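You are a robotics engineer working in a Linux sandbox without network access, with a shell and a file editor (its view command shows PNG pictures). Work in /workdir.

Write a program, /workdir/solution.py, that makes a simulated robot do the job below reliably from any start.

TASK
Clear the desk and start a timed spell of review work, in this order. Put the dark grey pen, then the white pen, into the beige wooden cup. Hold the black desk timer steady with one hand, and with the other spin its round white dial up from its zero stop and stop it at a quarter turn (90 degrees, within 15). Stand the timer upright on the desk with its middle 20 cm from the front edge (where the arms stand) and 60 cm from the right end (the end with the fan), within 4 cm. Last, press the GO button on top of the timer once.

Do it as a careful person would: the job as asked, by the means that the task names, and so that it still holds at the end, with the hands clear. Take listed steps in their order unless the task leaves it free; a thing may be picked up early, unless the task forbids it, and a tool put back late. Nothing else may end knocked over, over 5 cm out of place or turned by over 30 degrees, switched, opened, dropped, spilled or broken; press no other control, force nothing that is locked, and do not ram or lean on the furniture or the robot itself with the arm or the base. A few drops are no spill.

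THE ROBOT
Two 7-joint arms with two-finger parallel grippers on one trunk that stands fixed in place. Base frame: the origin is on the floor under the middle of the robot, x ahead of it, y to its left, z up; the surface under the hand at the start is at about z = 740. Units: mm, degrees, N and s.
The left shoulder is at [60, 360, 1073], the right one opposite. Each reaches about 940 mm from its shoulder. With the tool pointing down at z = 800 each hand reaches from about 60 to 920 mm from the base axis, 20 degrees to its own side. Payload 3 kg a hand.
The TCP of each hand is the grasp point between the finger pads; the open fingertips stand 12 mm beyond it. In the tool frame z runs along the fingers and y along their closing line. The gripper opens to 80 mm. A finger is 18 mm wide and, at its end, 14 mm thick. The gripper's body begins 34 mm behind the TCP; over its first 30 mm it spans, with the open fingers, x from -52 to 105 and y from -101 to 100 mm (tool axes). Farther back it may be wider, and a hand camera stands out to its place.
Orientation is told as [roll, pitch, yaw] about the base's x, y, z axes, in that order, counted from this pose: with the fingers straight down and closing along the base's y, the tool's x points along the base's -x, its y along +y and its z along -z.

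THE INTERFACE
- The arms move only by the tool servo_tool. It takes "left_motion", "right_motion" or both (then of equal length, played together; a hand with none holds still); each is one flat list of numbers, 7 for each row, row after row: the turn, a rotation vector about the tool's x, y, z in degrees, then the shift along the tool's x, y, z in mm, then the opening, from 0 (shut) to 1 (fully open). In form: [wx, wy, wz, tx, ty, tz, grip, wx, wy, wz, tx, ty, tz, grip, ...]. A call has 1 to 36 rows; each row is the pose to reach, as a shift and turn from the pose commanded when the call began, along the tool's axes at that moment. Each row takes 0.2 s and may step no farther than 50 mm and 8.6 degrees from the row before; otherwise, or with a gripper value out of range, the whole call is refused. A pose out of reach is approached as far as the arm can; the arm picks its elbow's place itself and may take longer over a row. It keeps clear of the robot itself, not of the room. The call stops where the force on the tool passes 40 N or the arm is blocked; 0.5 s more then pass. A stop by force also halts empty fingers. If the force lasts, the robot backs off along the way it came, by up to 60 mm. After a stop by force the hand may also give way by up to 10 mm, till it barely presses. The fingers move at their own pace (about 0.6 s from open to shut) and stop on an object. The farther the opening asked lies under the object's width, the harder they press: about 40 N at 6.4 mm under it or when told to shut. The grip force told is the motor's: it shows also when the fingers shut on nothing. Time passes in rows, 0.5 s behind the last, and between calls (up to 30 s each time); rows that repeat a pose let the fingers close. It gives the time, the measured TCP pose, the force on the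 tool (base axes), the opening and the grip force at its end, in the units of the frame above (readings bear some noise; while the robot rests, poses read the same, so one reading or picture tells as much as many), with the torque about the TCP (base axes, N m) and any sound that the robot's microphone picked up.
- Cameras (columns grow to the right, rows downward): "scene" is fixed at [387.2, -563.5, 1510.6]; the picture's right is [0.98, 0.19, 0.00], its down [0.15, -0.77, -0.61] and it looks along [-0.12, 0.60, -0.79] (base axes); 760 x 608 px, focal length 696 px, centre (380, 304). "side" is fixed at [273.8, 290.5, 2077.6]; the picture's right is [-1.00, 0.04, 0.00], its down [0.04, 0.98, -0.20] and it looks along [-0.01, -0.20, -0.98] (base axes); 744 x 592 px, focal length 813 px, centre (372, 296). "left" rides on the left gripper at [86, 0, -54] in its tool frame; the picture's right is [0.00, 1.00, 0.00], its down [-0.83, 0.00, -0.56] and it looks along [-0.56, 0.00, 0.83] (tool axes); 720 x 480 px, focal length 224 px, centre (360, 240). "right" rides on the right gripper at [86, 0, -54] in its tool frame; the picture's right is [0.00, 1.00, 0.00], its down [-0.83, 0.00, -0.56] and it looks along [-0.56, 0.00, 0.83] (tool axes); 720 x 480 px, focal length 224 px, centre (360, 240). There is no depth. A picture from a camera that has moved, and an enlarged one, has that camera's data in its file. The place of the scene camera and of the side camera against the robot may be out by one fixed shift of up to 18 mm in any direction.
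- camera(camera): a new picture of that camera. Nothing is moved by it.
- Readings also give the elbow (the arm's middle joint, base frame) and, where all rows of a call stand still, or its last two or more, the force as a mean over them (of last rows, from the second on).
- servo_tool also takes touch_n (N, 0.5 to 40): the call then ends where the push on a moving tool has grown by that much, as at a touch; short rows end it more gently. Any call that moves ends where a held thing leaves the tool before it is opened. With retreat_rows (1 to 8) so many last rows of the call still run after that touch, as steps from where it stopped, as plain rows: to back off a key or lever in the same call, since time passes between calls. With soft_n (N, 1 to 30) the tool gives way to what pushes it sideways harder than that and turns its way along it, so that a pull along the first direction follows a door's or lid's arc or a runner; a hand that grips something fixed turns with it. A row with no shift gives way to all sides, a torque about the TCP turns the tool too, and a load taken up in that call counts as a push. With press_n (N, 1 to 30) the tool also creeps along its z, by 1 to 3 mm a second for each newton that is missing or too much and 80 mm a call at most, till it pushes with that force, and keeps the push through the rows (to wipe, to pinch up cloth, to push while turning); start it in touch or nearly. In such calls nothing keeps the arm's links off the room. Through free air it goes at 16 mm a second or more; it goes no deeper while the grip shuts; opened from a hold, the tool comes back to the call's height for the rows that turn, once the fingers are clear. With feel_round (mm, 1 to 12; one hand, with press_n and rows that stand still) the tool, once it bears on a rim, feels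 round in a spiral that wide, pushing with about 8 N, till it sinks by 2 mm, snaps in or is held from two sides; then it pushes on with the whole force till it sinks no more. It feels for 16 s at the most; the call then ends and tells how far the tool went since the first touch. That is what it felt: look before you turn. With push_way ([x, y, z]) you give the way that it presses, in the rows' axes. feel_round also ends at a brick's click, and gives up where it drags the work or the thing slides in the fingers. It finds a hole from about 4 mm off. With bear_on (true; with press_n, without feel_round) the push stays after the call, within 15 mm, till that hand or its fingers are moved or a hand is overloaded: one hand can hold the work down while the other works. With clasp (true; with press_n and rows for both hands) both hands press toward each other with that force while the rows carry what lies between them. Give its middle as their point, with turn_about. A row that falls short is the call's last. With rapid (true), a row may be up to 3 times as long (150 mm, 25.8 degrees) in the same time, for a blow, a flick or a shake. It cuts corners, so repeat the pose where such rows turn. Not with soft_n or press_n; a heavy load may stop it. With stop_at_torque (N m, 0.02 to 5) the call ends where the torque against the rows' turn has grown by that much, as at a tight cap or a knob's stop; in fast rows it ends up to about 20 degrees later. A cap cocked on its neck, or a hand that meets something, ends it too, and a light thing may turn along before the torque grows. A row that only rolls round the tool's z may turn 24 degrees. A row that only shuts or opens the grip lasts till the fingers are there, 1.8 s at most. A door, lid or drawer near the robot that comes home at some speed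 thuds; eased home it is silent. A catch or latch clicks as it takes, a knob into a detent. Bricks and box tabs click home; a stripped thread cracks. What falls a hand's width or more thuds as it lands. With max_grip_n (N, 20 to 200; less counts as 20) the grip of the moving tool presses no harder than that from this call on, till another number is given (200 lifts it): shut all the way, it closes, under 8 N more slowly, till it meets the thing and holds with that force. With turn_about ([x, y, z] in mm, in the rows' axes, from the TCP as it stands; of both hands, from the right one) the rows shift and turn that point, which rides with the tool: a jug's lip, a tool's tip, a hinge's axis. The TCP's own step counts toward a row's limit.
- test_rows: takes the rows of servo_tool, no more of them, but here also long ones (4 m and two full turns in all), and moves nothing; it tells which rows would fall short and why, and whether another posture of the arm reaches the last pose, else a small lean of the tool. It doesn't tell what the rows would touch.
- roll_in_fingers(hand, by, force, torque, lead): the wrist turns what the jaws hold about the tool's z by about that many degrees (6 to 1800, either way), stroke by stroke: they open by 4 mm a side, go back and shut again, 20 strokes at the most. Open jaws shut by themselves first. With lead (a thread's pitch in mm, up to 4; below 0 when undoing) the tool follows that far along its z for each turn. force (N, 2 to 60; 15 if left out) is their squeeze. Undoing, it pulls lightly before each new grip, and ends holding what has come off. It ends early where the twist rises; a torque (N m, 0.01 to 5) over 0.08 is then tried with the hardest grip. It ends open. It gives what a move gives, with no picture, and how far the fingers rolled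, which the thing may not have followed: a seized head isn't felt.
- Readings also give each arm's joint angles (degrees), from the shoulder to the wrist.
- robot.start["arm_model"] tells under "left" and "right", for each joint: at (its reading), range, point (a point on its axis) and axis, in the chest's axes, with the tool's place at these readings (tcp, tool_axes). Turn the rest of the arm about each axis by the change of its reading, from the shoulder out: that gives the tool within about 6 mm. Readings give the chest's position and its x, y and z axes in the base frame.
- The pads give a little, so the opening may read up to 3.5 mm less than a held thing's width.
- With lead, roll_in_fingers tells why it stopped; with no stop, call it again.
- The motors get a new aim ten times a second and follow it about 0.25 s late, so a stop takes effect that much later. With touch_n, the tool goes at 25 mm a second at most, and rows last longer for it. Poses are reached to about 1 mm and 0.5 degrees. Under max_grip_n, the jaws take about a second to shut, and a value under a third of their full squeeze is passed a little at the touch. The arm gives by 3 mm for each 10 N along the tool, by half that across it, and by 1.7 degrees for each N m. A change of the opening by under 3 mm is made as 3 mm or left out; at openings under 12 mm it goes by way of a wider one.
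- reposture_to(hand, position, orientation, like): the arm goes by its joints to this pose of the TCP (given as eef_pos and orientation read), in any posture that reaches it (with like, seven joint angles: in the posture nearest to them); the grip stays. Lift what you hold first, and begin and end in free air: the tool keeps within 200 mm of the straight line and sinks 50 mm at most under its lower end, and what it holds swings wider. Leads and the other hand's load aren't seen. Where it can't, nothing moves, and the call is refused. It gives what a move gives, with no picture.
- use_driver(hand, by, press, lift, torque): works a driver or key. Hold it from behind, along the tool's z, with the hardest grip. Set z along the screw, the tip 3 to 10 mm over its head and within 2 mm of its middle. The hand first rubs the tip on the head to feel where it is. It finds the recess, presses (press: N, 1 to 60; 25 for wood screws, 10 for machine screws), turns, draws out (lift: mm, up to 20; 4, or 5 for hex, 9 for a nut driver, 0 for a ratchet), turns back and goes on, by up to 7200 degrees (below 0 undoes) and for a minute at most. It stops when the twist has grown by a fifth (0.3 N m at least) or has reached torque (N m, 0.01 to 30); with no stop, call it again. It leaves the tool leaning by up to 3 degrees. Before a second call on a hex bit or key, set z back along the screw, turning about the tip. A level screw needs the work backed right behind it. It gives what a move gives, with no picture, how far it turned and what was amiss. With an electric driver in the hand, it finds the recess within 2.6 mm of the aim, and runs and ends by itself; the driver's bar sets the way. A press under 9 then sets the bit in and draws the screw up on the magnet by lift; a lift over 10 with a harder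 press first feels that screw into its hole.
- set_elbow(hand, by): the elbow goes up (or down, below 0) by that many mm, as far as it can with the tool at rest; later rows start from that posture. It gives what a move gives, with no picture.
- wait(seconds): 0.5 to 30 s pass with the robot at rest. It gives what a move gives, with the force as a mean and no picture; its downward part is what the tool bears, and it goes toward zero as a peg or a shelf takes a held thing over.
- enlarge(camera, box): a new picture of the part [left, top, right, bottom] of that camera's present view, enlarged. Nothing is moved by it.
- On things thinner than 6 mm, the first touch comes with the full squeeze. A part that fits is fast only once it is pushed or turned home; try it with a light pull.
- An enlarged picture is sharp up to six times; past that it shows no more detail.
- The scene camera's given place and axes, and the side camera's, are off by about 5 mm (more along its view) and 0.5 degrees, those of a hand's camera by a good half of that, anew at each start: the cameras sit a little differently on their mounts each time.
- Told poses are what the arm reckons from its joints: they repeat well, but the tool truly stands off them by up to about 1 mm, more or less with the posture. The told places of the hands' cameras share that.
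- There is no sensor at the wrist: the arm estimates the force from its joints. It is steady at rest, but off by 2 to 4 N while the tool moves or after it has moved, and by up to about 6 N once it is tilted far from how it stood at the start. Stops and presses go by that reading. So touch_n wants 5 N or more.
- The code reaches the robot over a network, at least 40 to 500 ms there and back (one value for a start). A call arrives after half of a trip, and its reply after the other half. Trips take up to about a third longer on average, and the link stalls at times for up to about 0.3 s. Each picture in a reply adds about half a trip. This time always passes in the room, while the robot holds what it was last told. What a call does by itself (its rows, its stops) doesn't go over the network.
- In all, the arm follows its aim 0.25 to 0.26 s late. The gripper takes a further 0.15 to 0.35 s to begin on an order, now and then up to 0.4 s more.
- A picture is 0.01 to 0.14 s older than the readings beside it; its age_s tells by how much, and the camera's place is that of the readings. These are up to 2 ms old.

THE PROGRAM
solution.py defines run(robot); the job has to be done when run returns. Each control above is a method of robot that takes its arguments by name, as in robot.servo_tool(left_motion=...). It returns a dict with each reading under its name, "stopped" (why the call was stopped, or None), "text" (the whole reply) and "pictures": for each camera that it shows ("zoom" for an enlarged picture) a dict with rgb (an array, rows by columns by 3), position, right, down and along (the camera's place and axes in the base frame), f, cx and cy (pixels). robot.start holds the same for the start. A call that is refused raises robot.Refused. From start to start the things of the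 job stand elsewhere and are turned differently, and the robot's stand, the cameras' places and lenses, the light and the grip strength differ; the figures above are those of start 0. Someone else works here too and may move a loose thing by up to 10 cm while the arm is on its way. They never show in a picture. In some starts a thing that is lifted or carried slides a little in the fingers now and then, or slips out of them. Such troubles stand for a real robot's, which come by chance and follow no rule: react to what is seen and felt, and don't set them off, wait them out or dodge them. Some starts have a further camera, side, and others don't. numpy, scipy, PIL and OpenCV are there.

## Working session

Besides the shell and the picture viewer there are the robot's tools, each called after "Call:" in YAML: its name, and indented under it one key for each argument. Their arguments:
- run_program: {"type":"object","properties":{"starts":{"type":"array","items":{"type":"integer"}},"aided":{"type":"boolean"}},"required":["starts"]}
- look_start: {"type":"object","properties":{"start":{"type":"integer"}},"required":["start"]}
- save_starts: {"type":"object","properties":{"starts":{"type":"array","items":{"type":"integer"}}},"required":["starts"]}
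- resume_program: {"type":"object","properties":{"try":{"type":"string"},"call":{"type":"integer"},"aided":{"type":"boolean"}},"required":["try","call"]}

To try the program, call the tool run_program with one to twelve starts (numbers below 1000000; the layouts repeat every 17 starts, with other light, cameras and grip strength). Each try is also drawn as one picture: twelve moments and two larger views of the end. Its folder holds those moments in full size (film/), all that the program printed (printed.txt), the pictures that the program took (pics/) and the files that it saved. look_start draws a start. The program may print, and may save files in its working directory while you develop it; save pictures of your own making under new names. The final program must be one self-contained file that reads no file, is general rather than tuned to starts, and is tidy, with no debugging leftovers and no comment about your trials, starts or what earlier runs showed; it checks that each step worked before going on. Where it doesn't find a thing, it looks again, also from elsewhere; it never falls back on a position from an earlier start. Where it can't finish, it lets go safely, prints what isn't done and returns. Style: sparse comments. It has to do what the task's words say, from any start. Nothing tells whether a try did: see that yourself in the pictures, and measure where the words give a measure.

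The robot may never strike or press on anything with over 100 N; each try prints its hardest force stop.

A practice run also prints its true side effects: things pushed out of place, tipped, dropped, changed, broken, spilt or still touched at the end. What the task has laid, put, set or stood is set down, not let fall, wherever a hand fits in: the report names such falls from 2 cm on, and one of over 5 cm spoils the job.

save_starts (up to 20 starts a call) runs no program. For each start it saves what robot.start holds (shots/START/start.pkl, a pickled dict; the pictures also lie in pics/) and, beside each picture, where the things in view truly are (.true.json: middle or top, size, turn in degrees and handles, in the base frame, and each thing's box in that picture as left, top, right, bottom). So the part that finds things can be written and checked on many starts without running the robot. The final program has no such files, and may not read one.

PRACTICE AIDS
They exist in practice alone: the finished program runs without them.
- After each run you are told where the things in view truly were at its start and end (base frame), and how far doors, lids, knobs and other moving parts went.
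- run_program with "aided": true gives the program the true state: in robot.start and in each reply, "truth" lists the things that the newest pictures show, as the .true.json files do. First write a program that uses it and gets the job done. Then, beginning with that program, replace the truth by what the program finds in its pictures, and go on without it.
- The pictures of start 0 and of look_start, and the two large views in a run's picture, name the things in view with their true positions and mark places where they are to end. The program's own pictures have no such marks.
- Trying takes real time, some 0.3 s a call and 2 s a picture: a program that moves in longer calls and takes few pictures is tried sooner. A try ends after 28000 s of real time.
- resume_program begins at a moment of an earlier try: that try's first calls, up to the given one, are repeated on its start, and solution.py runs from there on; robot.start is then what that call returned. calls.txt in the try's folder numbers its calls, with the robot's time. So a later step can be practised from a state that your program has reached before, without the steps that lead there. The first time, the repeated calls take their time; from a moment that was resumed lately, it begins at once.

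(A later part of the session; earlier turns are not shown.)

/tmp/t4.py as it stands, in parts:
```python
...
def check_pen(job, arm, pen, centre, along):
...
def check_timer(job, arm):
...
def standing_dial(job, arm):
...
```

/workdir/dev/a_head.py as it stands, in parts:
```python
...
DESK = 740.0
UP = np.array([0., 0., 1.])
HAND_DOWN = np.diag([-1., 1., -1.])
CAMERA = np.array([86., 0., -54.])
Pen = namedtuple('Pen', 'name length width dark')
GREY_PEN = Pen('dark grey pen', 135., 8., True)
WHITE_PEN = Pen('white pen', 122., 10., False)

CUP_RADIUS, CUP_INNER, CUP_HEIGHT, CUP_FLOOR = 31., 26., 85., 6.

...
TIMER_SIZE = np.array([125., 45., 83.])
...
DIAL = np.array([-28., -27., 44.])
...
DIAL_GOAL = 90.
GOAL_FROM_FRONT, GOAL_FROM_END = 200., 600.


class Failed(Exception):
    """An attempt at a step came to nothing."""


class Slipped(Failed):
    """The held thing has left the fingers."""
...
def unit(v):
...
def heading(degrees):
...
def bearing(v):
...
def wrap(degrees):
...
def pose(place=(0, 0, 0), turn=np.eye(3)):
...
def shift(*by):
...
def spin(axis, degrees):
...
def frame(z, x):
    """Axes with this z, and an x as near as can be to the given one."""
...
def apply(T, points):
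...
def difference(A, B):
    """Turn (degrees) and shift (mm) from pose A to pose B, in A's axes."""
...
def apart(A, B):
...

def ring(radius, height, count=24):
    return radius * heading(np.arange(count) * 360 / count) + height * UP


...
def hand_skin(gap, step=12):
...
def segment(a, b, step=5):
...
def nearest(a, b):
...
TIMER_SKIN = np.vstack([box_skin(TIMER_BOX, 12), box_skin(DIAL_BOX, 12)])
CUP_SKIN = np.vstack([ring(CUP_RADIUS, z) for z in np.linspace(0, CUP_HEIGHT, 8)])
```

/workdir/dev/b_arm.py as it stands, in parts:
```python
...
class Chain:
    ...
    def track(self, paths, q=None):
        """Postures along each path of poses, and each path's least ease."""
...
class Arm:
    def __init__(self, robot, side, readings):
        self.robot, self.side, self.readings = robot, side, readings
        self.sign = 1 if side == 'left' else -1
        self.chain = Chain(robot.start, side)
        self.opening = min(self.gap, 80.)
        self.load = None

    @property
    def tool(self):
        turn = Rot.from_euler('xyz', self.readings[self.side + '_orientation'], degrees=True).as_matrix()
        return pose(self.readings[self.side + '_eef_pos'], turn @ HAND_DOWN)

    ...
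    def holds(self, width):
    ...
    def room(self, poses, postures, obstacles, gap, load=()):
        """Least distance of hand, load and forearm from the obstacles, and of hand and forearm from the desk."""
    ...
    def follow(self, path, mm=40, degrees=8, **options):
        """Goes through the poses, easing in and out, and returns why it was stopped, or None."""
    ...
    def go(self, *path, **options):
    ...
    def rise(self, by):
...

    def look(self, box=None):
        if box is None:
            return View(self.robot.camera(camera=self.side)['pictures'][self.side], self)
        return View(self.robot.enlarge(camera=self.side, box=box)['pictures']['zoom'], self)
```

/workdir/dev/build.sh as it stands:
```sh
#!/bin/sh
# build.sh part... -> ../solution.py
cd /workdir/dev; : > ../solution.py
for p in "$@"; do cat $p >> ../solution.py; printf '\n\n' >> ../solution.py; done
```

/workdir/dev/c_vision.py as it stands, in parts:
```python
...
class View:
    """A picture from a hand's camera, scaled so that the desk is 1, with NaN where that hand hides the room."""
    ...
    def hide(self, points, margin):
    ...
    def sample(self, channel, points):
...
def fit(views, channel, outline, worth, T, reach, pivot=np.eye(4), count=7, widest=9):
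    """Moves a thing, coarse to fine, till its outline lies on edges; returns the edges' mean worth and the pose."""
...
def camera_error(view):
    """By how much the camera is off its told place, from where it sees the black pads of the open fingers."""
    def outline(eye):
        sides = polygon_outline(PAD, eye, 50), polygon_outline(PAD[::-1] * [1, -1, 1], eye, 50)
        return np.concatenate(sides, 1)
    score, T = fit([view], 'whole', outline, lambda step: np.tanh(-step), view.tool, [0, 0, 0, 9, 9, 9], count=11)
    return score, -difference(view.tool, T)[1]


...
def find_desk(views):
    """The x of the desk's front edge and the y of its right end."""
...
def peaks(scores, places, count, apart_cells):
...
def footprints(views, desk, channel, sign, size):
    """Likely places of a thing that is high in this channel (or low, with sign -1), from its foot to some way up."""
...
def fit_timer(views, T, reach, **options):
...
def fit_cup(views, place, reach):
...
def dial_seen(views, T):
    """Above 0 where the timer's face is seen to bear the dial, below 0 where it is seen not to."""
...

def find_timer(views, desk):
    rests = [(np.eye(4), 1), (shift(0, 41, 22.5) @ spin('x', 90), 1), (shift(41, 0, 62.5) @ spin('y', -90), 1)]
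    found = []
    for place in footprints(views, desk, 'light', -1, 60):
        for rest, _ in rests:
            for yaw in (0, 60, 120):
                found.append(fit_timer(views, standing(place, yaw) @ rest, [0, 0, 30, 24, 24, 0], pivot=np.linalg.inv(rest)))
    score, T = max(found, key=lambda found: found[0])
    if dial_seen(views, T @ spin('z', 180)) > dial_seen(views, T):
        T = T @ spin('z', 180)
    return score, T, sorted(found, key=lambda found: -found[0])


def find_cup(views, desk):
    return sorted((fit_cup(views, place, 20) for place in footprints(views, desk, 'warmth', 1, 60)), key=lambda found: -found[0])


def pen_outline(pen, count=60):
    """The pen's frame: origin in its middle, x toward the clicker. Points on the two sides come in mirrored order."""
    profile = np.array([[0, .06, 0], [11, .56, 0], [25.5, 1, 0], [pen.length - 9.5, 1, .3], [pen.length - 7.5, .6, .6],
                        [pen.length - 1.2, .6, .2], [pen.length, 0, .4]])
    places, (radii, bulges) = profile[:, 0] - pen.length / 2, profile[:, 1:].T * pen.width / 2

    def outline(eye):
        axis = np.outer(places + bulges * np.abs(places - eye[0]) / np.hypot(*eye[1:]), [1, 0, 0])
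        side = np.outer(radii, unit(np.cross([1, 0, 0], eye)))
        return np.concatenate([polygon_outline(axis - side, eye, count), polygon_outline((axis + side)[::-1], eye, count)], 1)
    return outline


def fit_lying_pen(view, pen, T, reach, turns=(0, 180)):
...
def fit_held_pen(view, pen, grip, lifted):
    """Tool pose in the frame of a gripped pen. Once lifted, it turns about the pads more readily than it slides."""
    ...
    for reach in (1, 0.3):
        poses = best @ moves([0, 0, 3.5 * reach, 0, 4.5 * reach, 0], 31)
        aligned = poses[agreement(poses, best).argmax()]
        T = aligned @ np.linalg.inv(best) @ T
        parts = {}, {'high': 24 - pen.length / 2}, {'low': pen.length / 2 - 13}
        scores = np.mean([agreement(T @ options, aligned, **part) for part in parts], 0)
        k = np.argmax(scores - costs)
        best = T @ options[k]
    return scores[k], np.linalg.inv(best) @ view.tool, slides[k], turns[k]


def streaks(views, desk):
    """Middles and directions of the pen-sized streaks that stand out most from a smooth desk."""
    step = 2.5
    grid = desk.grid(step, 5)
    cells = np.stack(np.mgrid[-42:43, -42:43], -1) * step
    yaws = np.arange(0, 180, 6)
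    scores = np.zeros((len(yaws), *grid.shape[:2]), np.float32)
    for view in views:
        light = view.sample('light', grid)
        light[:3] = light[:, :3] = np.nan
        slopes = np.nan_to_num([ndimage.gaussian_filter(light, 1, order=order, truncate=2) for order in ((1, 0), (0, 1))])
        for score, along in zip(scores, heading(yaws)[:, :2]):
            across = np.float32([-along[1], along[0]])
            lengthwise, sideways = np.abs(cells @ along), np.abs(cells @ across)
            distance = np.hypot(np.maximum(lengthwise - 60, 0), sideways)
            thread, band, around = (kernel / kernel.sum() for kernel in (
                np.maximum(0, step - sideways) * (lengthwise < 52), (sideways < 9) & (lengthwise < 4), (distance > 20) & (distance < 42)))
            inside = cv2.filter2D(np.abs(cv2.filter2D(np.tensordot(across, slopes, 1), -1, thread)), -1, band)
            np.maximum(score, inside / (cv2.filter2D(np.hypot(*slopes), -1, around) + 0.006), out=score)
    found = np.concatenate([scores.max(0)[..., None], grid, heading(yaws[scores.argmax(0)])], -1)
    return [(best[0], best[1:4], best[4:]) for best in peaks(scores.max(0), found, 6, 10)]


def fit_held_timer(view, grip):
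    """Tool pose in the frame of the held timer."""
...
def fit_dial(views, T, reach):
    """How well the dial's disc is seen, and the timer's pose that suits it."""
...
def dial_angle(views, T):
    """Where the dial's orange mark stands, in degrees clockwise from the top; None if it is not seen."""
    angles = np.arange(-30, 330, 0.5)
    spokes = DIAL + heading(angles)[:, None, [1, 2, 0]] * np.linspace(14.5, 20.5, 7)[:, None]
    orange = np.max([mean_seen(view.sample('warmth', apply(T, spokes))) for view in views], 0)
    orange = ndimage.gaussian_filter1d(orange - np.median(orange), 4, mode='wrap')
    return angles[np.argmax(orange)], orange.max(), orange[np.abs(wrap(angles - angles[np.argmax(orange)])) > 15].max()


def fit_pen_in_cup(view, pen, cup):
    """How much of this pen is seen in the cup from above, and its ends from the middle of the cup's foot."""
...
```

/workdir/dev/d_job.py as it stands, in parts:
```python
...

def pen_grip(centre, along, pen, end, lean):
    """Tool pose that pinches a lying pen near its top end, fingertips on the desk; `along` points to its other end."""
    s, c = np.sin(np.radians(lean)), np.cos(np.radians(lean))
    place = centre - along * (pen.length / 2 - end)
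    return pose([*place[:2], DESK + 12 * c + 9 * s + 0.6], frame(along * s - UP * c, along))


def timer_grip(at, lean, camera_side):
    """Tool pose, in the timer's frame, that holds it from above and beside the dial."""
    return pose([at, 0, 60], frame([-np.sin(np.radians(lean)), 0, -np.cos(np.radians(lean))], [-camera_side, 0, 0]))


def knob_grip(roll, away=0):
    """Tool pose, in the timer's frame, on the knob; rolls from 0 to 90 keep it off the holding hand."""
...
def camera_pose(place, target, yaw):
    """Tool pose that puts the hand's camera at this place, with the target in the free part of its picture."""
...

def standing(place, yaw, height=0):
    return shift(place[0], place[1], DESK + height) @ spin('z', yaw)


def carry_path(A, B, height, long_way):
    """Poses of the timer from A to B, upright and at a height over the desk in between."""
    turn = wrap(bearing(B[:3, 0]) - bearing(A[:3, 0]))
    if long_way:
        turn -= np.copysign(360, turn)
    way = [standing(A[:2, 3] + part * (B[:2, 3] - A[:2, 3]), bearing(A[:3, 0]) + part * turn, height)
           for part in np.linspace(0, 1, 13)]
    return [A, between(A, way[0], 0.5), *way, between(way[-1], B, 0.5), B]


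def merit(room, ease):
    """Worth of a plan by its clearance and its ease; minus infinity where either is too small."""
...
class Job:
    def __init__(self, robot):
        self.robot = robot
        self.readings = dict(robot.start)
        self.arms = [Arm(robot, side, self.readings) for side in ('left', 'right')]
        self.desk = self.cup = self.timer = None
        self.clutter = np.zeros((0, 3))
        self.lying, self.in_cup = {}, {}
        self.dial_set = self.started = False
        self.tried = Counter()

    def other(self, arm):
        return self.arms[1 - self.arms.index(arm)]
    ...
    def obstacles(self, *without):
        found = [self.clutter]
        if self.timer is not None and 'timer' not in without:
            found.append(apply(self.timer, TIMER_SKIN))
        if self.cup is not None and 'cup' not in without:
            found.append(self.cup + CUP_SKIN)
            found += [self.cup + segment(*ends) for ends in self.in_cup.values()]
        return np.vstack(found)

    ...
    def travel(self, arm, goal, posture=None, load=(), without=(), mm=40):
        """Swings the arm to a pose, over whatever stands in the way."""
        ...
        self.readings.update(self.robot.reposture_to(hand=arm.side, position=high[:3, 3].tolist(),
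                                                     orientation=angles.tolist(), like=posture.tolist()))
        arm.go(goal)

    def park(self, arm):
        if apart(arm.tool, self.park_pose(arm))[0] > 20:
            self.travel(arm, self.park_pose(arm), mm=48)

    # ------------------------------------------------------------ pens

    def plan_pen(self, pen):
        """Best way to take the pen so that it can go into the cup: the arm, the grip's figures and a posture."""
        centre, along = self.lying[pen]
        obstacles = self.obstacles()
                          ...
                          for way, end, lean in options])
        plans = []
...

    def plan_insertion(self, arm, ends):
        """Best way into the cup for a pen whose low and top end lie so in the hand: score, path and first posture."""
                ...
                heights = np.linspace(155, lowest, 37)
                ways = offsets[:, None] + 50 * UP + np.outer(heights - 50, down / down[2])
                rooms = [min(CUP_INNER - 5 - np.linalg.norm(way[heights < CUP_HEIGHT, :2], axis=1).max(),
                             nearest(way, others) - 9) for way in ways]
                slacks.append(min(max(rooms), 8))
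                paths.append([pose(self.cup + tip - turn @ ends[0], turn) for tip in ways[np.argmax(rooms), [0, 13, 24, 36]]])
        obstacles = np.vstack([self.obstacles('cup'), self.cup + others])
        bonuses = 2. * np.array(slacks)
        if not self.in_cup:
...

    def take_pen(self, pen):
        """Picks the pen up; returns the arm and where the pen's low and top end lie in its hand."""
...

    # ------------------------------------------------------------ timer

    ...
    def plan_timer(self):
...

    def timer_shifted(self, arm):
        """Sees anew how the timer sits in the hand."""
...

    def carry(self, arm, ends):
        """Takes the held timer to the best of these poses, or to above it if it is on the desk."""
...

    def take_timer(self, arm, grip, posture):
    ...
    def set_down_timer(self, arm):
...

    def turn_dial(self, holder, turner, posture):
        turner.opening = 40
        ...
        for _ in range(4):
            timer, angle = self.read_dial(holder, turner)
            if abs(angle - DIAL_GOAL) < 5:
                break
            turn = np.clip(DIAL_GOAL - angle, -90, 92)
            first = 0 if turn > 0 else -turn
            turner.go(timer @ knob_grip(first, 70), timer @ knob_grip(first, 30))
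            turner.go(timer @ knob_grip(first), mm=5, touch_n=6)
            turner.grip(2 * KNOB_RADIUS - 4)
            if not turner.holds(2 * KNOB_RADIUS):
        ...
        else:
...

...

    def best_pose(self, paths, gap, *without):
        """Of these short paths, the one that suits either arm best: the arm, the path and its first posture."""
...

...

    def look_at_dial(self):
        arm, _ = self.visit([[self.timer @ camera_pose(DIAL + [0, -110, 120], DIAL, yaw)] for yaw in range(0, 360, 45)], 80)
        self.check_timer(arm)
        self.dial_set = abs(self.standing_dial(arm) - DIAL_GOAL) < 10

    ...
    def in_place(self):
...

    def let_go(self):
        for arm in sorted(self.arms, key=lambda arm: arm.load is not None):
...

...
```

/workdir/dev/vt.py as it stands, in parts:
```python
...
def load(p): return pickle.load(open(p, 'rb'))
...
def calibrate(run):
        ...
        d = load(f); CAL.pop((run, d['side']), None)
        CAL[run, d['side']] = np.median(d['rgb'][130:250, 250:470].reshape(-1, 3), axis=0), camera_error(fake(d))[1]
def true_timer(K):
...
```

```bash
cd /workdir; cp dev/d_job.py dev/old_d_job2.py; cp dev/c_vision.py dev/old_c_vision1.py; cp dev/b_arm.py dev/old_b_arm1.py; python3 - <<'EOF'
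def sub(s, a, b):
    assert s.count(a) == 1, (s.count(a), a)
    return s.replace(a, b)
def cut(s, a, b, new):
    i = s.index(a); j = s.index(b, i) if b else len(s)
    return s[:i] + new + s[j:]

p='dev/a_head.py'; s=open(p).read()
s=sub(s,"WHITE_PEN = Pen('white pen', 122., 10., False)\n","WHITE_PEN = Pen('white pen', 122., 10., False)\nPENS = GREY_PEN, WHITE_PEN\n")
s=sub(s,"GOAL_FROM_FRONT, GOAL_FROM_END = 200., 600.\n","""GOAL_FROM_FRONT, GOAL_FROM_END = 200., 600.
WORK_DEPTH = 450.

# Places of the left and the right hand for a look over the whole desk.
LOOKOUTS = [([370, 270, 1130], [370, -350, 1130]),
            ([430, 220, 1150], [420, -260, 1120]),
            ([400, 350, 1160], [390, -420, 1160])]
""")
s=sub(s,"def ring(radius","""def standing(place, yaw, height=0):
    return shift(place[0], place[1], DESK + height) @ spin('z', yaw)


def ring(radius""")
open(p,'w').write(s)

p='dev/b_arm.py'; s=open(p).read()
s=sub(s,"        self.load = None\n","""        self.load = None
        picture = robot.start['pictures'][side]
        self.camera_axes = self.tool[:3, :3].T @ np.column_stack([picture['right'], picture['down'], picture['along']])
        self.focus, self.picture_size = picture['f'], np.array(picture['rgb'].shape[1::-1])
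        self.white, self.camera_error = None, np.zeros(3)
""")
s=cut(s,"    def look(self",None,'''    def look(self):
        """The first picture, taken over the desk with open fingers, also tells the camera's colour cast and place."""
        picture = self.robot.camera(camera=self.side)['pictures'][self.side]
        if self.white is None:
            self.white = np.median(picture['rgb'][130:250, 250:470], axis=(0, 1))
            self.camera_error = camera_error(View(picture, self))
        return View(picture, self)

    def look_closely(self, target, radius):
        local = (apply(np.linalg.inv(self.tool), target) - CAMERA) @ self.camera_axes
        half = self.picture_size / 2 / np.clip(self.picture_size[1] / 2 * local[2] / (self.focus * radius), 1, 6)
        middle = np.clip(self.picture_size / 2 + self.focus * local[:2] / local[2], half, self.picture_size - half)
        box = np.round([*(middle - half), *(middle + half)]).astype(int).tolist()
        return View(self.robot.enlarge(camera=self.side, box=box)['pictures']['zoom'], self)
''')
open(p,'w').write(s)

p='dev/c_vision.py'; s=open(p).read()
s=sub(s,"""    score, T = fit([view], 'whole', outline, lambda step: np.tanh(-step), view.tool, [0, 0, 0, 9, 9, 9], count=11)
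    return score, -difference(view.tool, T)[1]""","""    T = fit([view], 'whole', outline, lambda step: np.tanh(-step), view.tool, [0, 0, 0, 9, 9, 9], count=11)[1]
    return -difference(view.tool, T)[1]""")
s=cut(s,"def find_timer(","def pen_outline(",'''def find_timer(views, desk):
    """How well the timer is seen, and its pose, be it upright, flat or on end."""
    rests = np.eye(4), shift(0, 41.5, 22.5) @ spin('x', 90), shift(41.5, 0, 62.5) @ spin('y', -90)
    score, T = max((fit_timer(views, standing(place, yaw) @ rest, [0, 0, 30, 24, 24, 0], pivot=np.linalg.inv(rest))
                    for place in footprints(views, desk, 'light', -1, 60) for rest in rests for yaw in (0, 60, 120)), key=first)
    ways = [T] if T[2, 2] > 0.9 else [T, T @ shift(0, 0, TIMER_SIZE[2]) @ spin('y', 180)]
    return score, max((way @ spin('z', turn) for way in ways for turn in (0, 180)), key=lambda T: dial_seen(views, T))


def find_cup(views, desk):
    return max((fit_cup(views, place, 20) for place in footprints(views, desk, 'warmth', 1, 60)), key=first)


def find_clutter(views, desk):
    """Points of the dark or coloured things that stand on the desk, and of a fence before its crowded back."""
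    for view in views:
        view.foreign = cv2.dilate(np.float32((view.light < 0.5) | (np.abs(view.warmth) > 0.3)), np.ones((3, 3)))
    points, solid = [], True
    for height in range(14, 130, 14):
        grid = desk.grid(12, height, WORK_DEPTH)
        solid &= np.all([view.sample('foreign', grid) > 0.5 for view in views], 0)
        points.append(grid[solid])
    fence = [desk.grid(45, height, WORK_DEPTH + 1)[-1] for height in range(20, 260, 45)]
    return np.vstack(points + fence)


''')
s=sub(s,"    return scores[k], np.linalg.inv(best) @ view.tool, slides[k], turns[k]","    return scores[k], np.linalg.inv(best) @ view.tool")
s=sub(s,'''"""Middles and directions of the pen-sized streaks that stand out most from a smooth desk."""''','''"""Poses of the pen-sized streaks that stand out most from a smooth desk."""''')
s=sub(s,"""    found = np.concatenate([scores.max(0)[..., None], grid, heading(yaws[scores.argmax(0)])], -1)
    return [(best[0], best[1:4], best[4:]) for best in peaks(scores.max(0), found, 6, 10)]""","""    found = np.dstack([grid[..., :2], yaws[scores.argmax(0)]])
    return [standing(best, best[2]) for best in peaks(scores.max(0), found, 6, 10)]""")
s=sub(s,"    return angles[np.argmax(orange)], orange.max(), orange[np.abs(wrap(angles - angles[np.argmax(orange)])) > 15].max()","    return angles[np.argmax(orange)] if orange.max() > 0.1 else None")
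open(p,'w').write(s)

p='dev/d_job.py'; s=open(p).read()
s=cut(s,"def pen_grip(","def timer_grip(",'''def pen_grip(pen, lying, toward, end, lean):
    """Tool pose that pinches a lying pen near one end, fingertips on the desk, with the other end about `toward`."""
    along = lying[:3, 0] * np.sign(lying[:3, 0] @ toward)
    s, c = np.sin(np.radians(lean)), np.cos(np.radians(lean))
    place = lying[:3, 3] - along * (pen.length / 2 - end)
    return pose([*place[:2], DESK + 12 * c + 9 * s + 0.6], frame(along * s - UP * c, along))


def pen_ends(pen, T):
    return apply(T, np.outer([-0.5, 0.5], [pen.length, 0, 0]))


def held_ends(pen, grip):
    """The far and the near end of a held pen, in the tool's frame."""
    return pen_ends(pen, np.linalg.inv(grip))[::1 if grip[0, 3] > 0 else -1]


def bounds(ends):
    return np.column_stack([ends.min(0) - 5, ends.max(0) + 5])


''')
s=cut(s,"def standing(","def carry_path(","")
s=sub(s,"        self.tried = Counter()\n","        self.tried = Counter()\n        self.setbacks = 0\n")
s=sub(s,"        found = [self.clutter]\n","        found = [self.clutter] + [segment(*pen_ends(pen, T)) for pen, T in self.lying.items() if pen not in without]\n")
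s=sub(s,"    # ------------------------------------------------------------ pens\n",'''    def best_path(self, arms, paths, gap, without):
        """Of these short paths, the one that suits one of the arms best: the arm, the path and its first posture."""
        obstacles = self.obstacles(*without)
        plans = [(merit(arm.room(path, q, obstacles, gap), ease) - np.abs(q[0] - arm.joints).max() / 30, arm, path, q[0])
                 for arm in arms for path, q, ease in zip(paths, *arm.chain.track(paths)) if ease >= 6]
        best = max(plans, key=first, default=(-np.inf,))
        if best[0] == -np.inf:
            raise Failed('no hand gets there')
        return best[1:]

    def visit(self, paths, gap, *without):
        arm, path, posture = self.best_path(self.arms, np.array(paths), gap, without)
        self.park(self.other(arm))
        arm.opening = gap
        self.travel(arm, path[0], posture)
        return arm, path

    # ------------------------------------------------------------ looking over the desk

    def hide_things(self, view):
        view.hide(apply(self.timer, TIMER_SKIN), 4)
        for points in (CUP_SKIN, *[np.vstack(ends[:, None] + ring(12, 0, 6)) for ends in self.in_cup.values()]):
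            view.hide(self.cup + points, 4)

    def find_pens(self, views, pens):
        """Takes a close look at each likely streak, till the pens are plainly seen."""
        best = {pen: (0.3, None) for pen in pens}
        for T in streaks(views, self.desk) if pens else ():
            points = segment(*pen_ends(GREY_PEN, T))
            sights = [np.isfinite(view.sample('light', points)).mean() / np.linalg.norm(view.place - T[:3, 3]) for view in views]
            view = self.arms[np.argmax(sights)].look_closely(T[:3, 3], 110)
            self.hide_things(view)
            best = {pen: max(best[pen], fit_lying_pen(view, pen, T, [0, 0, 9, 30, 14, 0]), key=first) for pen in pens}
            if min(score for score, _ in best.values()) > 0.55:
                break
        return {pen: T for pen, (_, T) in best.items() if T is not None}

    def look_over_desk(self):
        places = dict(zip(self.arms, LOOKOUTS[self.setbacks % len(LOOKOUTS)]))
        for arm in sorted(self.arms, key=lambda arm: arm.sign * arm.tool[1, 3]):
            if arm.load is None:
                arm.opening = 80
            self.travel(arm, pose(places[arm], HAND_DOWN), mm=48)
        views = [arm.look() for arm in self.arms]
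        self.desk = self.desk or find_desk(views)
        if self.desk is None:
            raise Failed("the desk's edges are not seen")
        return views

    def survey(self):
        """Finds the timer, the cup, the pens on the desk and what else stands about."""
        views = self.look_over_desk()
        (timer_seen, timer), (cup_seen, cup) = find_timer(views, self.desk), find_cup(views, self.desk)
        if timer_seen < 0.35 or cup_seen < 0.32:
            raise Failed('the timer or the cup is not seen')
        self.timer, self.cup = timer, cup
        for view in views:
            self.hide_things(view)
        if not any(arm.load for arm in self.arms):
            self.lying = self.find_pens(views, [pen for pen in PENS if pen not in self.in_cup])
            for view in views:
                for pen, T in self.lying.items():
                    view.hide(pen_ends(pen, T), 6)
            self.clutter = find_clutter(views, self.desk)

    # ------------------------------------------------------------ pens
''')
s=cut(s,"    def plan_pen(","    def plan_insertion(",'''    def pen_grips(self, pen, ends, leans):
        """Free grips on the lying pen, best first: score, arm, the grip's figures and the posture above it."""
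        lying = self.lying[pen]
        obstacles = self.obstacles(pen)
        options = [(way * lying[:3, 0], end, lean) for way in (1, -1) for end in ends for lean in leans]
        paths = np.array([[shift(0, 0, z) @ pen_grip(pen, lying, *option) for z in (70, 35, 0)] for option in options])
        plans = []
        for arm in self.arms:
            for (toward, end, lean), path, q, ease in zip(options, paths, *arm.chain.track(paths)):
                if ease >= 6:
                    score = merit(arm.room(path, q, obstacles, 28), ease) - abs(lean - 30) / 3 - end / 3
                    score += arm.sign * (lying[1, 3] + self.cup[1]) / 50 - 12 * self.tried[pen, arm.side, toward[0] > 0]
                    plans.append((score, arm, (toward, end, lean), q[0]))
        return sorted((plan for plan in plans if plan[0] > -np.inf), key=first, reverse=True)

    def plan_pen(self, pen):
        """Best grip from which the pen can go into the cup, or None."""
        lying = self.lying[pen]
        best = (-np.inf,)
        for score, arm, option, q in self.pen_grips(pen, (24, 32), (40, 30, 18, 5)):
            if score + 60 > best[0]:
                grip = np.linalg.inv(lying) @ pen_grip(pen, lying, *option)
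                score += min(60, self.plan_insertion(arm, held_ends(pen, grip))[0])
                if score > best[0]:
                    best = score, arm, option, q
        return best[1:] or None

''')
s=sub(s,"ways = offsets[:, None] + 50 * UP + np.outer(heights - 50, down / down[2])","ways = offsets[:, None] + 65 * UP + np.outer(heights - 65, down / down[2])")
s=sub(s,"slacks.append(min(max(rooms), 8))","slacks.append(min(max(rooms), 12))")
s=sub(s,"bonuses = 2. * np.array(slacks)","bonuses = 1.6 * np.array(slacks)")
s=cut(s,"    def take_pen(","    # ------------------------------------------------------------ timer",'''    def check_pen(self, arm, pen, reach):
        score, lying = fit_lying_pen(arm.look(), pen, self.lying[pen], reach)
        if score < 0.28 or np.linalg.norm(lying[:3, 3] - self.lying[pen][:3, 3]) > 1.3 * reach[3]:
            raise Failed(f'the {pen.name} is not where it was')
        self.lying[pen] = lying

    def take_pen(self, pen, arm, option, posture):
        self.tried[pen, arm.side, option[0][0] > 0] += 1
        self.park(self.other(arm))
        arm.opening = 28
        self.travel(arm, shift(0, 0, 70) @ pen_grip(pen, self.lying[pen], *option), posture)
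        self.check_pen(arm, pen, [0, 0, 7, 18, 10, 0])
        arm.go(shift(0, 0, 25) @ pen_grip(pen, self.lying[pen], *option))
        self.check_pen(arm, pen, [0, 0, 4, 10, 4, 0])
        goal = pen_grip(pen, self.lying[pen], *option)
        arm.follow([shift(0, 0, 15) @ goal, shift(0, 0, 5) @ goal], mm=5, touch_n=5)
        if arm.tool[2, 3] < goal[2, 3] + 7:
            arm.follow([shift(0, 0, -2.5) @ goal], mm=1.5, touch_n=5)
        if arm.tool[2, 3] > goal[2, 3] + 4:
            raise Failed('the hand met something above the pen')
        arm.rise(0.7)
        arm.grip(0)
        if not arm.holds(pen.width - 1):
            raise Failed('the fingers missed the pen')
        meant = np.linalg.inv(self.lying[pen]) @ arm.tool
        score, grip = fit_held_pen(arm.look(), pen, meant, lifted=False)
        if score < 0.15 or abs(grip[0, 3] - meant[0, 3]) > 12:
            raise Failed('the pen was caught in the wrong place')
        arm.load = pen, grip
        del self.lying[pen]
        arm.go(shift(0, 0, 100) @ arm.tool, mm=25)

    def pen_shifted(self, arm):
        """Sees anew how the pen sits in the hand."""
        pen, was = arm.load
        if not arm.holds(pen.width - 1):
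            raise Slipped('the pen is no longer in the fingers')
        score, grip = fit_held_pen(arm.look(), pen, was, lifted=True)
        if score > 0.15:
            arm.load = pen, grip
        return np.linalg.norm(held_ends(*arm.load)[0] - held_ends(pen, was)[0]) > 5

    def insert_pen(self, arm):
        """One try at lowering the held pen to the cup's floor; tells whether it stands there."""
        self.pen_shifted(arm)
        ends = held_ends(*arm.load)
        _, path, posture = self.plan_insertion(arm, ends)
        if path is None:
            raise Failed('there is no way into the cup')
        self.travel(arm, path[0], posture, bounds(ends), mm=30)
        if self.pen_shifted(arm):
            return False
        seen, cup = fit_cup([arm.look()], self.cup, 12)
        if seen > 0.25 and np.linalg.norm(cup - self.cup) < 13:
            offset = cup - self.cup + path[0][:3, :3] @ (ends[0] - held_ends(*arm.load)[0])
            path = shift(offset) @ np.array(path)
            self.cup = cup
            for goal, leeway in zip(path[1:], (4, 4, 12)):
                arm.follow([goal], mm=5, touch_n=5)
                still_seen, cup = fit_cup([arm.look()], self.cup, 12)
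                if apart(arm.tool, goal)[0] > leeway or still_seen < 0.35 * seen or np.linalg.norm(cup - self.cup) > 9:
                    break
            else:
                return True
            arm.go(path[0], mm=20)
        self.survey()
        return False

    def lay_pen_down(self, arm):
        """Lays the held pen in the open."""
        self.pen_shifted(arm)
        pen, grip = arm.load
        obstacles = self.obstacles()
        spots = [self.desk.goal + [x, y, 0] for x in (-100, -50) for y in range(-300, 401, 50)]
        spots.sort(key=lambda spot: np.linalg.norm(spot - arm.tool[:3, 3]) / 5 - min(nearest(spot[None], obstacles), 200))
        tools = [standing(spot, yaw, pen.width / 2) @ grip for spot in spots[:4] for yaw in range(0, 360, 30)]
        sunk = max(0, DESK - apply(tools[0], hand_skin(arm.gap))[:, 2].min())
        paths = np.array([[shift(0, 0, sunk + z) @ T for z in (60, 8, -2)] for T in tools])
        _, path, posture = self.best_path([arm], paths, 28, ())
        self.park(self.other(arm))
        self.travel(arm, path[0], posture, bounds(held_ends(pen, grip)), mm=30)
        arm.go(path[1], mm=15)
        arm.follow([path[2]], mm=1.5, touch_n=5)
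        arm.grip(28)
        arm.load = None
        arm.rise(80)

    def free_pen(self, pen):
        """A pen that can't be taken by an end is laid elsewhere first, or the timer is moved from beside it."""
        grips = self.pen_grips(pen, (18, 30, 45, 60), (50, 35, 20, 0))
        if grips:
            self.take_pen(pen, *grips[0][1:])
            self.lay_pen_down(grips[0][1])
        else:
            self.move_timer_from(self.lying[pen][:3, 3])

    def look_into_cup(self, pen):
        unseen = np.outer([CUP_FLOOR, CUP_FLOOR + pen.length], UP)
        self.in_cup[pen] = unseen
        try:
            arm, _ = self.visit([[camera_pose(self.cup + 270 * UP, self.cup, yaw)] for yaw in range(0, 360, 45)], 80)
        finally:
            del self.in_cup[pen]
        view = arm.look_closely(self.cup + CUP_HEIGHT * UP, 80)
        seen, cup = fit_cup([view], self.cup, 12)
        if seen < 0.2 or np.linalg.norm(cup - self.cup) > 13:
            raise Failed('the cup is not where it was')
        score, ends = fit_pen_in_cup(view, pen, cup)
        if score < 0.12:
            raise Failed(f'the {pen.name} is not in the cup')
        self.in_cup[pen] = ends

    def put_in_cup(self, pen):
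        """Tells whether the pen is in the cup now."""
        self.survey()
        if pen in self.lying:
            plan = self.plan_pen(pen)
            if plan is None:
                self.free_pen(pen)
                return False
            self.take_pen(pen, *plan)
            arm = plan[0]
            if not any(self.insert_pen(arm) for _ in range(5)):
                raise Failed('the pen does not go in')
            arm.grip(26)
            arm.load = None
            arm.go(arm.tool @ shift(0, 0, -45), mm=15)
            arm.rise(90)
        self.look_into_cup(pen)
        return True

''')
s=cut(s,"    def timer_shifted(","    def carry(",'''    def check_timer(self, arm):
        score, timer = fit_timer([arm.look()], self.timer, [0, 0, 9, 15, 15, 0])
        if score < 0.28 or apart(timer, self.timer)[0] > 13:
            raise Failed('the timer is not where it was')
        self.timer = timer

    def timer_shifted(self, arm):
        """Sees anew how the timer sits in the hand."""
        if not arm.holds(TIMER_SIZE[1]):
            raise Slipped('the timer is no longer in the fingers')
        was = arm.load[1]
        score, grip = fit_held_timer(arm.look(), was)
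        distance, angle = apart(was, grip)
        shifted = score > 0.4 and (distance > 6 or angle > 4)
        arm.load = 'timer', grip if shifted else was
        self.timer = arm.tool @ np.linalg.inv(arm.load[1])
        return shifted

''')
s=sub(s,"    def turn_dial(",'''    def move_timer_from(self, place):
        plan = self.plan_timer()
        if plan is None or np.linalg.norm(self.timer[:3, 3] - place) > 220:
            raise Failed('the pen cannot be taken where it lies')
        obstacles = np.vstack([self.obstacles('timer'), place])
        spots = [self.desk.goal + [-50, y, 0] for y in range(-300, 401, 50)]
        spots.sort(key=lambda spot: np.linalg.norm(spot - self.timer[:3, 3]) / 5 - min(nearest(spot[None], obstacles), 230))
        self.take_timer(*plan[:3])
        self.carry(plan[0], [standing(spot, bearing(self.timer[:3, 0]) + turn) for spot in spots[:4] for turn in (0, 45, -45)])
        self.set_down_timer(plan[0])

    def read_dial(self, views, reach):
        """The timer's pose as the dial's disc shows it, and the dial's angle."""
        score, timer = fit_dial(views, self.timer, reach)
        angle = dial_angle(views, timer)
        if score < 0.35 or angle is None:
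            raise Failed('the dial is not seen')
        return timer, angle

    def turn_dial(''')
s=sub(s,'''            timer, angle = self.read_dial(holder, turner)
            if abs(angle - DIAL_GOAL) < 5:
                break
            turn = np.clip(DIAL_GOAL - angle, -90, 92)
            first = 0 if turn > 0 else -turn
            turner.go(timer @ knob_grip(first, 70), timer @ knob_grip(first, 30))
            turner.go(timer @ knob_grip(first), mm=5, touch_n=6)
''','''            self.timer_shifted(holder)
            views = []
            for roll in (90, 0):
                turner.go(self.timer @ knob_grip(roll, 70))
                views.append(turner.look_closely(apply(self.timer, DIAL), 60))
            timer, angle = self.read_dial(views, [10, 10, 10])
            if abs(angle - DIAL_GOAL) < 6:
                break
            turn = np.clip(DIAL_GOAL - angle, -90, 92)
            roll = max(0, -turn)
            turner.go(timer @ knob_grip(roll, 70), timer @ knob_grip(roll, 30))
            turner.go(timer @ knob_grip(roll), mm=5, touch_n=6)
''')
s=cut(s,"    def best_pose(","    def look_at_dial(","")
s=sub(s,"        self.dial_set = abs(self.standing_dial(arm) - DIAL_GOAL) < 10","        angle = self.read_dial([arm.look_closely(apply(self.timer, DIAL), 60)], [8, 0, 8])[1]\n        self.dial_set = abs(angle - DIAL_GOAL) < 10")
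s=cut(s,"    def let_go(",None,'''    # ------------------------------------------------------------ setbacks

    def put_down(self, arm):
        if arm.load[0] == 'timer':
            self.timer_shifted(arm)
            self.set_down_timer(arm)
        else:
            self.lay_pen_down(arm)

    def let_go(self):
        """Draws the free hand back, puts down what is held, and lifts both hands clear."""
        for arm in sorted(self.arms, key=lambda arm: arm.load is not None):
            if arm.load:
                with suppress(Failed, self.robot.Refused):
                    self.put_down(arm)
            arm.load = None
            with suppress(Failed, self.robot.Refused):
                arm.grip(max(arm.opening, min(80, arm.gap + 20)))
                if arm.tool[2, 2] > -0.85:
                    arm.follow([arm.tool @ shift(0, 0, -70)], mm=20)
                arm.rise(max(0, DESK + 220 - arm.tool[2, 3]))

    def attempt(self, tries, step, *arguments):
        for _ in range(tries):
            try:
                if step(*arguments):
                    return True
            except (Failed, self.robot.Refused) as trouble:
                print(f'Setback: {trouble}.')
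                self.setbacks += 1
                self.let_go()
        return False

    def undone(self):
        checks = {f'the {pen.name} into the cup': pen in self.in_cup for pen in PENS}
        checks['the dial to a quarter turn'] = self.dial_set
        checks['the timer to its place'] = self.timer is not None and self.in_place()
        checks['the press on GO'] = self.started
        return [name for name, done in checks.items() if not done]


def run(robot):
    job = Job(robot)
    if all(job.attempt(7, job.put_in_cup, pen) for pen in PENS):
        job.attempt(10, job.tend_timer)
    print('Not done: ' + ', '.join(job.undone()) + '.' if job.undone() else 'Done.')
''')
open(p,'w').write(s)
EOF
sed -i 's/camera_error(fake(d))\[1\]/camera_error(fake(d))/' dev/vt.py
cat > dev/z_log.py <<'EOF'
import pickle, time
np.set_printoptions(precision=1, suppress=True, linewidth=200)
KNOWN = {}; COUNT = [0]; JOB = []
LOG = open('log.txt', 'w')
def log(*a): print(JOB[0].readings['clock'] if JOB else '', *a, file=LOG, flush=True)
def true_timer():
    t = KNOWN['desk timer']; c = np.array(t['centre'])
    z = -unit(KNOWN['timer start button']['axis']); y = unit(KNOWN['timer dial']['axis'])
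    return pose(c - z * 41.7, frame(z, np.cross(y, z)))
def truth(f):
    try: return f()
    except KeyError: return ''
def terr(T): return truth(lambda: np.concatenate(difference(true_timer(), T)))
def perr(pen, T): return truth(lambda: np.r_[(T[:3, 3] - KNOWN['pen%d' % pen.length]['centre']) @ T[:3, :3], (bearing(T[:3, 0]) - KNOWN['pen%d' % pen.length]['yaw'] + 90) % 180 - 90])
def cerr(c): return truth(lambda: (c - KNOWN['wooden pen cup']['centre'])[:2])
class Spy:
    def __init__(self, robot): self.r = robot; self.start = robot.start; self.Refused = robot.Refused
    def __getattr__(self, name):
        def call(**k):
            o = getattr(self.r, name)(**k)
            if name in ('camera', 'enlarge'):
                for t in o.get('truth', []): KNOWN[t['name'] + (str(int(t['size'][0])) if t['name'] == 'pen' else '')] = t
                import sys
                fr = sys._getframe(2)
                while fr.f_code.co_name.startswith('<'): fr = fr.f_back
                arm = [a for a in JOB[0].arms if a.side == k['camera']][0]
                d = dict(o['pictures'][arm.side if name == 'camera' else 'zoom'])
                d.update(truth=dict(KNOWN), tool=arm.tool, gap=arm.gap, side=arm.side, load=None if arm.load is None else (str(arm.load[0]), arm.load[1]), timer=JOB[0].timer, cup=JOB[0].cup, white=arm.white, error=arm.camera_error)
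                COUNT[0] += 1; pickle.dump(d, open('q%03d_%s.pkl' % (COUNT[0], fr.f_code.co_name), 'wb'))
            elif o.get('stopped') and 'touch_n' not in k:
                log('STOP', name, o['stopped'][:90], [np.array(o[a + '_eef_pos']) for a in ('left', 'right') if a + '_motion' in k])
            return o
        return call
def watch(name, show):
    f = globals()[name]
    def g(*a, **k):
        r = f(*a, **k); s = show(r, *a, **k)
        if s is not None: log('q%d' % COUNT[0], name, *s)
        return r
    globals()[name] = g
import sys
def caller(): return sys._getframe(3).f_code.co_name
watch('camera_error', lambda r, *a: [r])
watch('find_desk', lambda r, *a: [r and (r.front, r.end)])
watch('find_timer', lambda r, *a: ['%.2f' % r[0], r[1][:3, 3], round(bearing(r[1][:3, 0])), 'up %.1f' % r[1][2, 2], terr(r[1])])
watch('find_cup', lambda r, *a: ['%.2f' % r[0], r[1][:2], cerr(r[1])])
watch('find_clutter', lambda r, *a: [len(r)])
watch('fit_lying_pen', lambda r, v, pen, *a: [pen.length, '%.2f' % r[0], r[1][:2, 3], round(bearing(r[1][:3, 0])), perr(pen, r[1]) if r[0] > 0.25 else ''])
watch('fit_held_pen', lambda r, v, pen, was, lifted: ['%.2f' % r[0], held_ends(pen, r[1])[0] - held_ends(pen, was)[0], truth(lambda: np.linalg.inv(r[1])[:3, 3] - apply(np.linalg.inv(v.tool), KNOWN['pen%d' % pen.length]['centre']))])
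watch('fit_cup', lambda r, v, was, reach: None if reach > 15 else ['%.2f' % r[0], (r[1] - was)[:2], cerr(r[1])])
watch('fit_timer', lambda r, v, was, reach, **k: None if k else ['%.2f' % r[0], np.array(apart(r[1], was)), terr(r[1])])
watch('fit_held_timer', lambda r, v, was: ['%.2f' % r[0], np.array(apart(r[1], was)), terr(v.tool @ np.linalg.inv(r[1]))])
watch('fit_dial', lambda r, v, was, reach: ['%.2f' % r[0], difference(was, r[1])[1], terr(r[1])])
watch('dial_angle', lambda r, *a: [r, truth(lambda: KNOWN['timer dial']['now'])])
watch('fit_pen_in_cup', lambda r, v, pen, cup: ['%.2f' % r[0], r[1].round().tolist()])
def trace(name):
    f = getattr(Job, name)
    def g(job, *a, **k):
        log('>', name, *[x.side if isinstance(x, Arm) else x.name if isinstance(x, Pen) else x[1:] if isinstance(x, tuple) else '' for x in a])
        try: return f(job, *a, **k)
        except (Failed, job.robot.Refused) as e:
            if not hasattr(e, 'told'): e.told = log('TROUBLE', name, e, [x.tool[:3, 3] for x in job.arms], [x.gap for x in job.arms])
            raise
    setattr(Job, name, g)
for n in ('put_in_cup', 'take_pen', 'insert_pen', 'lay_pen_down', 'free_pen', 'look_into_cup', 'tend_timer', 'take_timer', 'carry', 'turn_dial', 'set_down_timer', 'look_at_dial', 'press_go', 'let_go', 'reposture', 'move_timer_from'): trace(n)
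_init = Job.__init__
def init(job, robot): _init(job, Spy(robot)); JOB.append(job)
Job.__init__ = init
EOF
cd dev; sh build.sh a_head.py b_arm.py c_vision.py d_job.py z_log.py; cd /tmp; python3 -c "
import sys; sys.path.insert(0,'/workdir'); import solution, pickle
class R: Refused=RuntimeError; start=pickle.load(open('/workdir/shots/0/start.pkl','rb'))
j=solution.Job(R); print(j.arms[0].camera_axes, j.arms[0].picture_size, j.undone())"
```

```text
[[ 0.  -0.8 -0.6]
 [ 1.   0.   0. ]
 [-0.  -0.6  0.8]] [720 480] ['the dark grey pen into the cup', 'the white pen into the cup', 'the dial to a quarter turn', 'the timer to its place', 'the press on GO']
```

Call:
run_program:
  starts: [0]
  aided: true

```text
start 0: the program ran to its end; ended at 686 s after 373 calls; force stops 0; side effects: none; picture: runs/014_start0/film.png
truly, at the start (base frame, mm): pen middle [450.0, 327.0, 744.0], turned 147.0 degrees; wooden pen cup middle [432.0, -277.0, 782.0], turned 150.0 degrees; pen middle [446.0, -96.0, 745.0], turned 91.0 degrees; desk timer middle [316.0, 10.0, 782.0], turned 78.0 degrees; timer dial middle [338.0, -23.0, 784.0], turned to 0.0 degrees (shut 0.0, open 300.0); desk front strip top [420.0, 250.0, 740.0], turned -90.0 degrees; timer start button middle [322.0, 39.0, 823.0], slid to -0.0 (shut 0.0, open 2.0); rubber stamp middle [670.0, -380.0, 779.0], turned -85.0 degrees; right arrow key middle [724.0, 260.0, 746.0], slid to -0.0 (shut 0.0, open 1.0); right shift key middle [743.0, 261.0, 747.0], slid to -0.0 (shut 0.0, open 1.0); up arrow key middle [741.0, 283.0, 747.0], slid to -0.0 (shut 0.0, open 1.0); ink pad middle [804.0, -380.0, 746.0], turned -90.0 degrees; note sheet middle [702.0, 369.0, 749.0], its own corners [[685.0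, 261.0, 743.0], [803.0, 326.0, 752.0], [719.0, 477.0, 752.0], [602.0, 411.0, 741.0]], 100% lying open; highlighter middle [855.0, -140.0, 749.0], turned -75.0 degrees; booklet middle [693.0, 382.0, 747.0], its own corners [[689.0, 256.0, 743.0], [696.0, 260.0, 745.0], [584.0, 438.0, 740.0], [578.0, 434.0, 740.0]], 52% lying open; enter key middle [762.0, 268.0, 748.0], slid to -0.0 (shut 0.0, open 1.0)
truly, at the end (base frame, mm): pen middle [425.0, -287.0, 807.0], turned 41.0 degrees; wooden pen cup middle [432.0, -277.0, 782.0], turned 150.0 degrees; pen middle [422.0, -277.0, 802.0], turned 43.0 degrees; desk timer middle [491.0, -49.0, 782.0], turned 40.0 degrees; timer dial middle [488.0, -89.0, 784.0], turned to 93.0 degrees (shut 0.0, open 300.0); desk front strip top [420.0, 250.0, 740.0], turned -90.0 degrees; timer start button middle [514.0, -30.0, 823.0], slid to -0.0 (shut 0.0, open 2.0)
truly, parts that move: timer dial turns from 0 (shut) to 300 (open) degrees: 0 at the start, 0 to 93.2 on the way, 93 at the end; timer start button slides from 0 (shut) to 2 (open) mm: -0 at the start, -0 to 1.3 on the way, -0 at the end; right arrow key slides from 0 (shut) to 1 (open) mm: -0 at the start, -0 to -0 on the way, -0 at the end; right shift key slides from 0 (shut) to 1 (open) mm: -0 at the start, -0 to -0 on the way, -0 at the end; up arrow key slides from 0 (shut) to 1 (open) mm: -0 at the start, -0 to -0 on the way, -0 at the end; enter key slides from 0 (shut) to 1 (open) mm: -0 at the start, -0 to -0 on the way, -0 at the end; quote key slides from 0 (shut) to 1 (open) mm: -0 at the start, -0 to -0 on the way, -0 at the end; letter f key slides from 0 (shut) to 1 (open) mm: -0 at the start, -0 to -0 on the way, -0 at the end
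Setback: the pen does not go in.
Setback: it slipped out of the fingers.
Setback: the pen does not go in.
Setback: it slipped out of the fingers.
Setback: there is no way to carry the timer.
Done.
```

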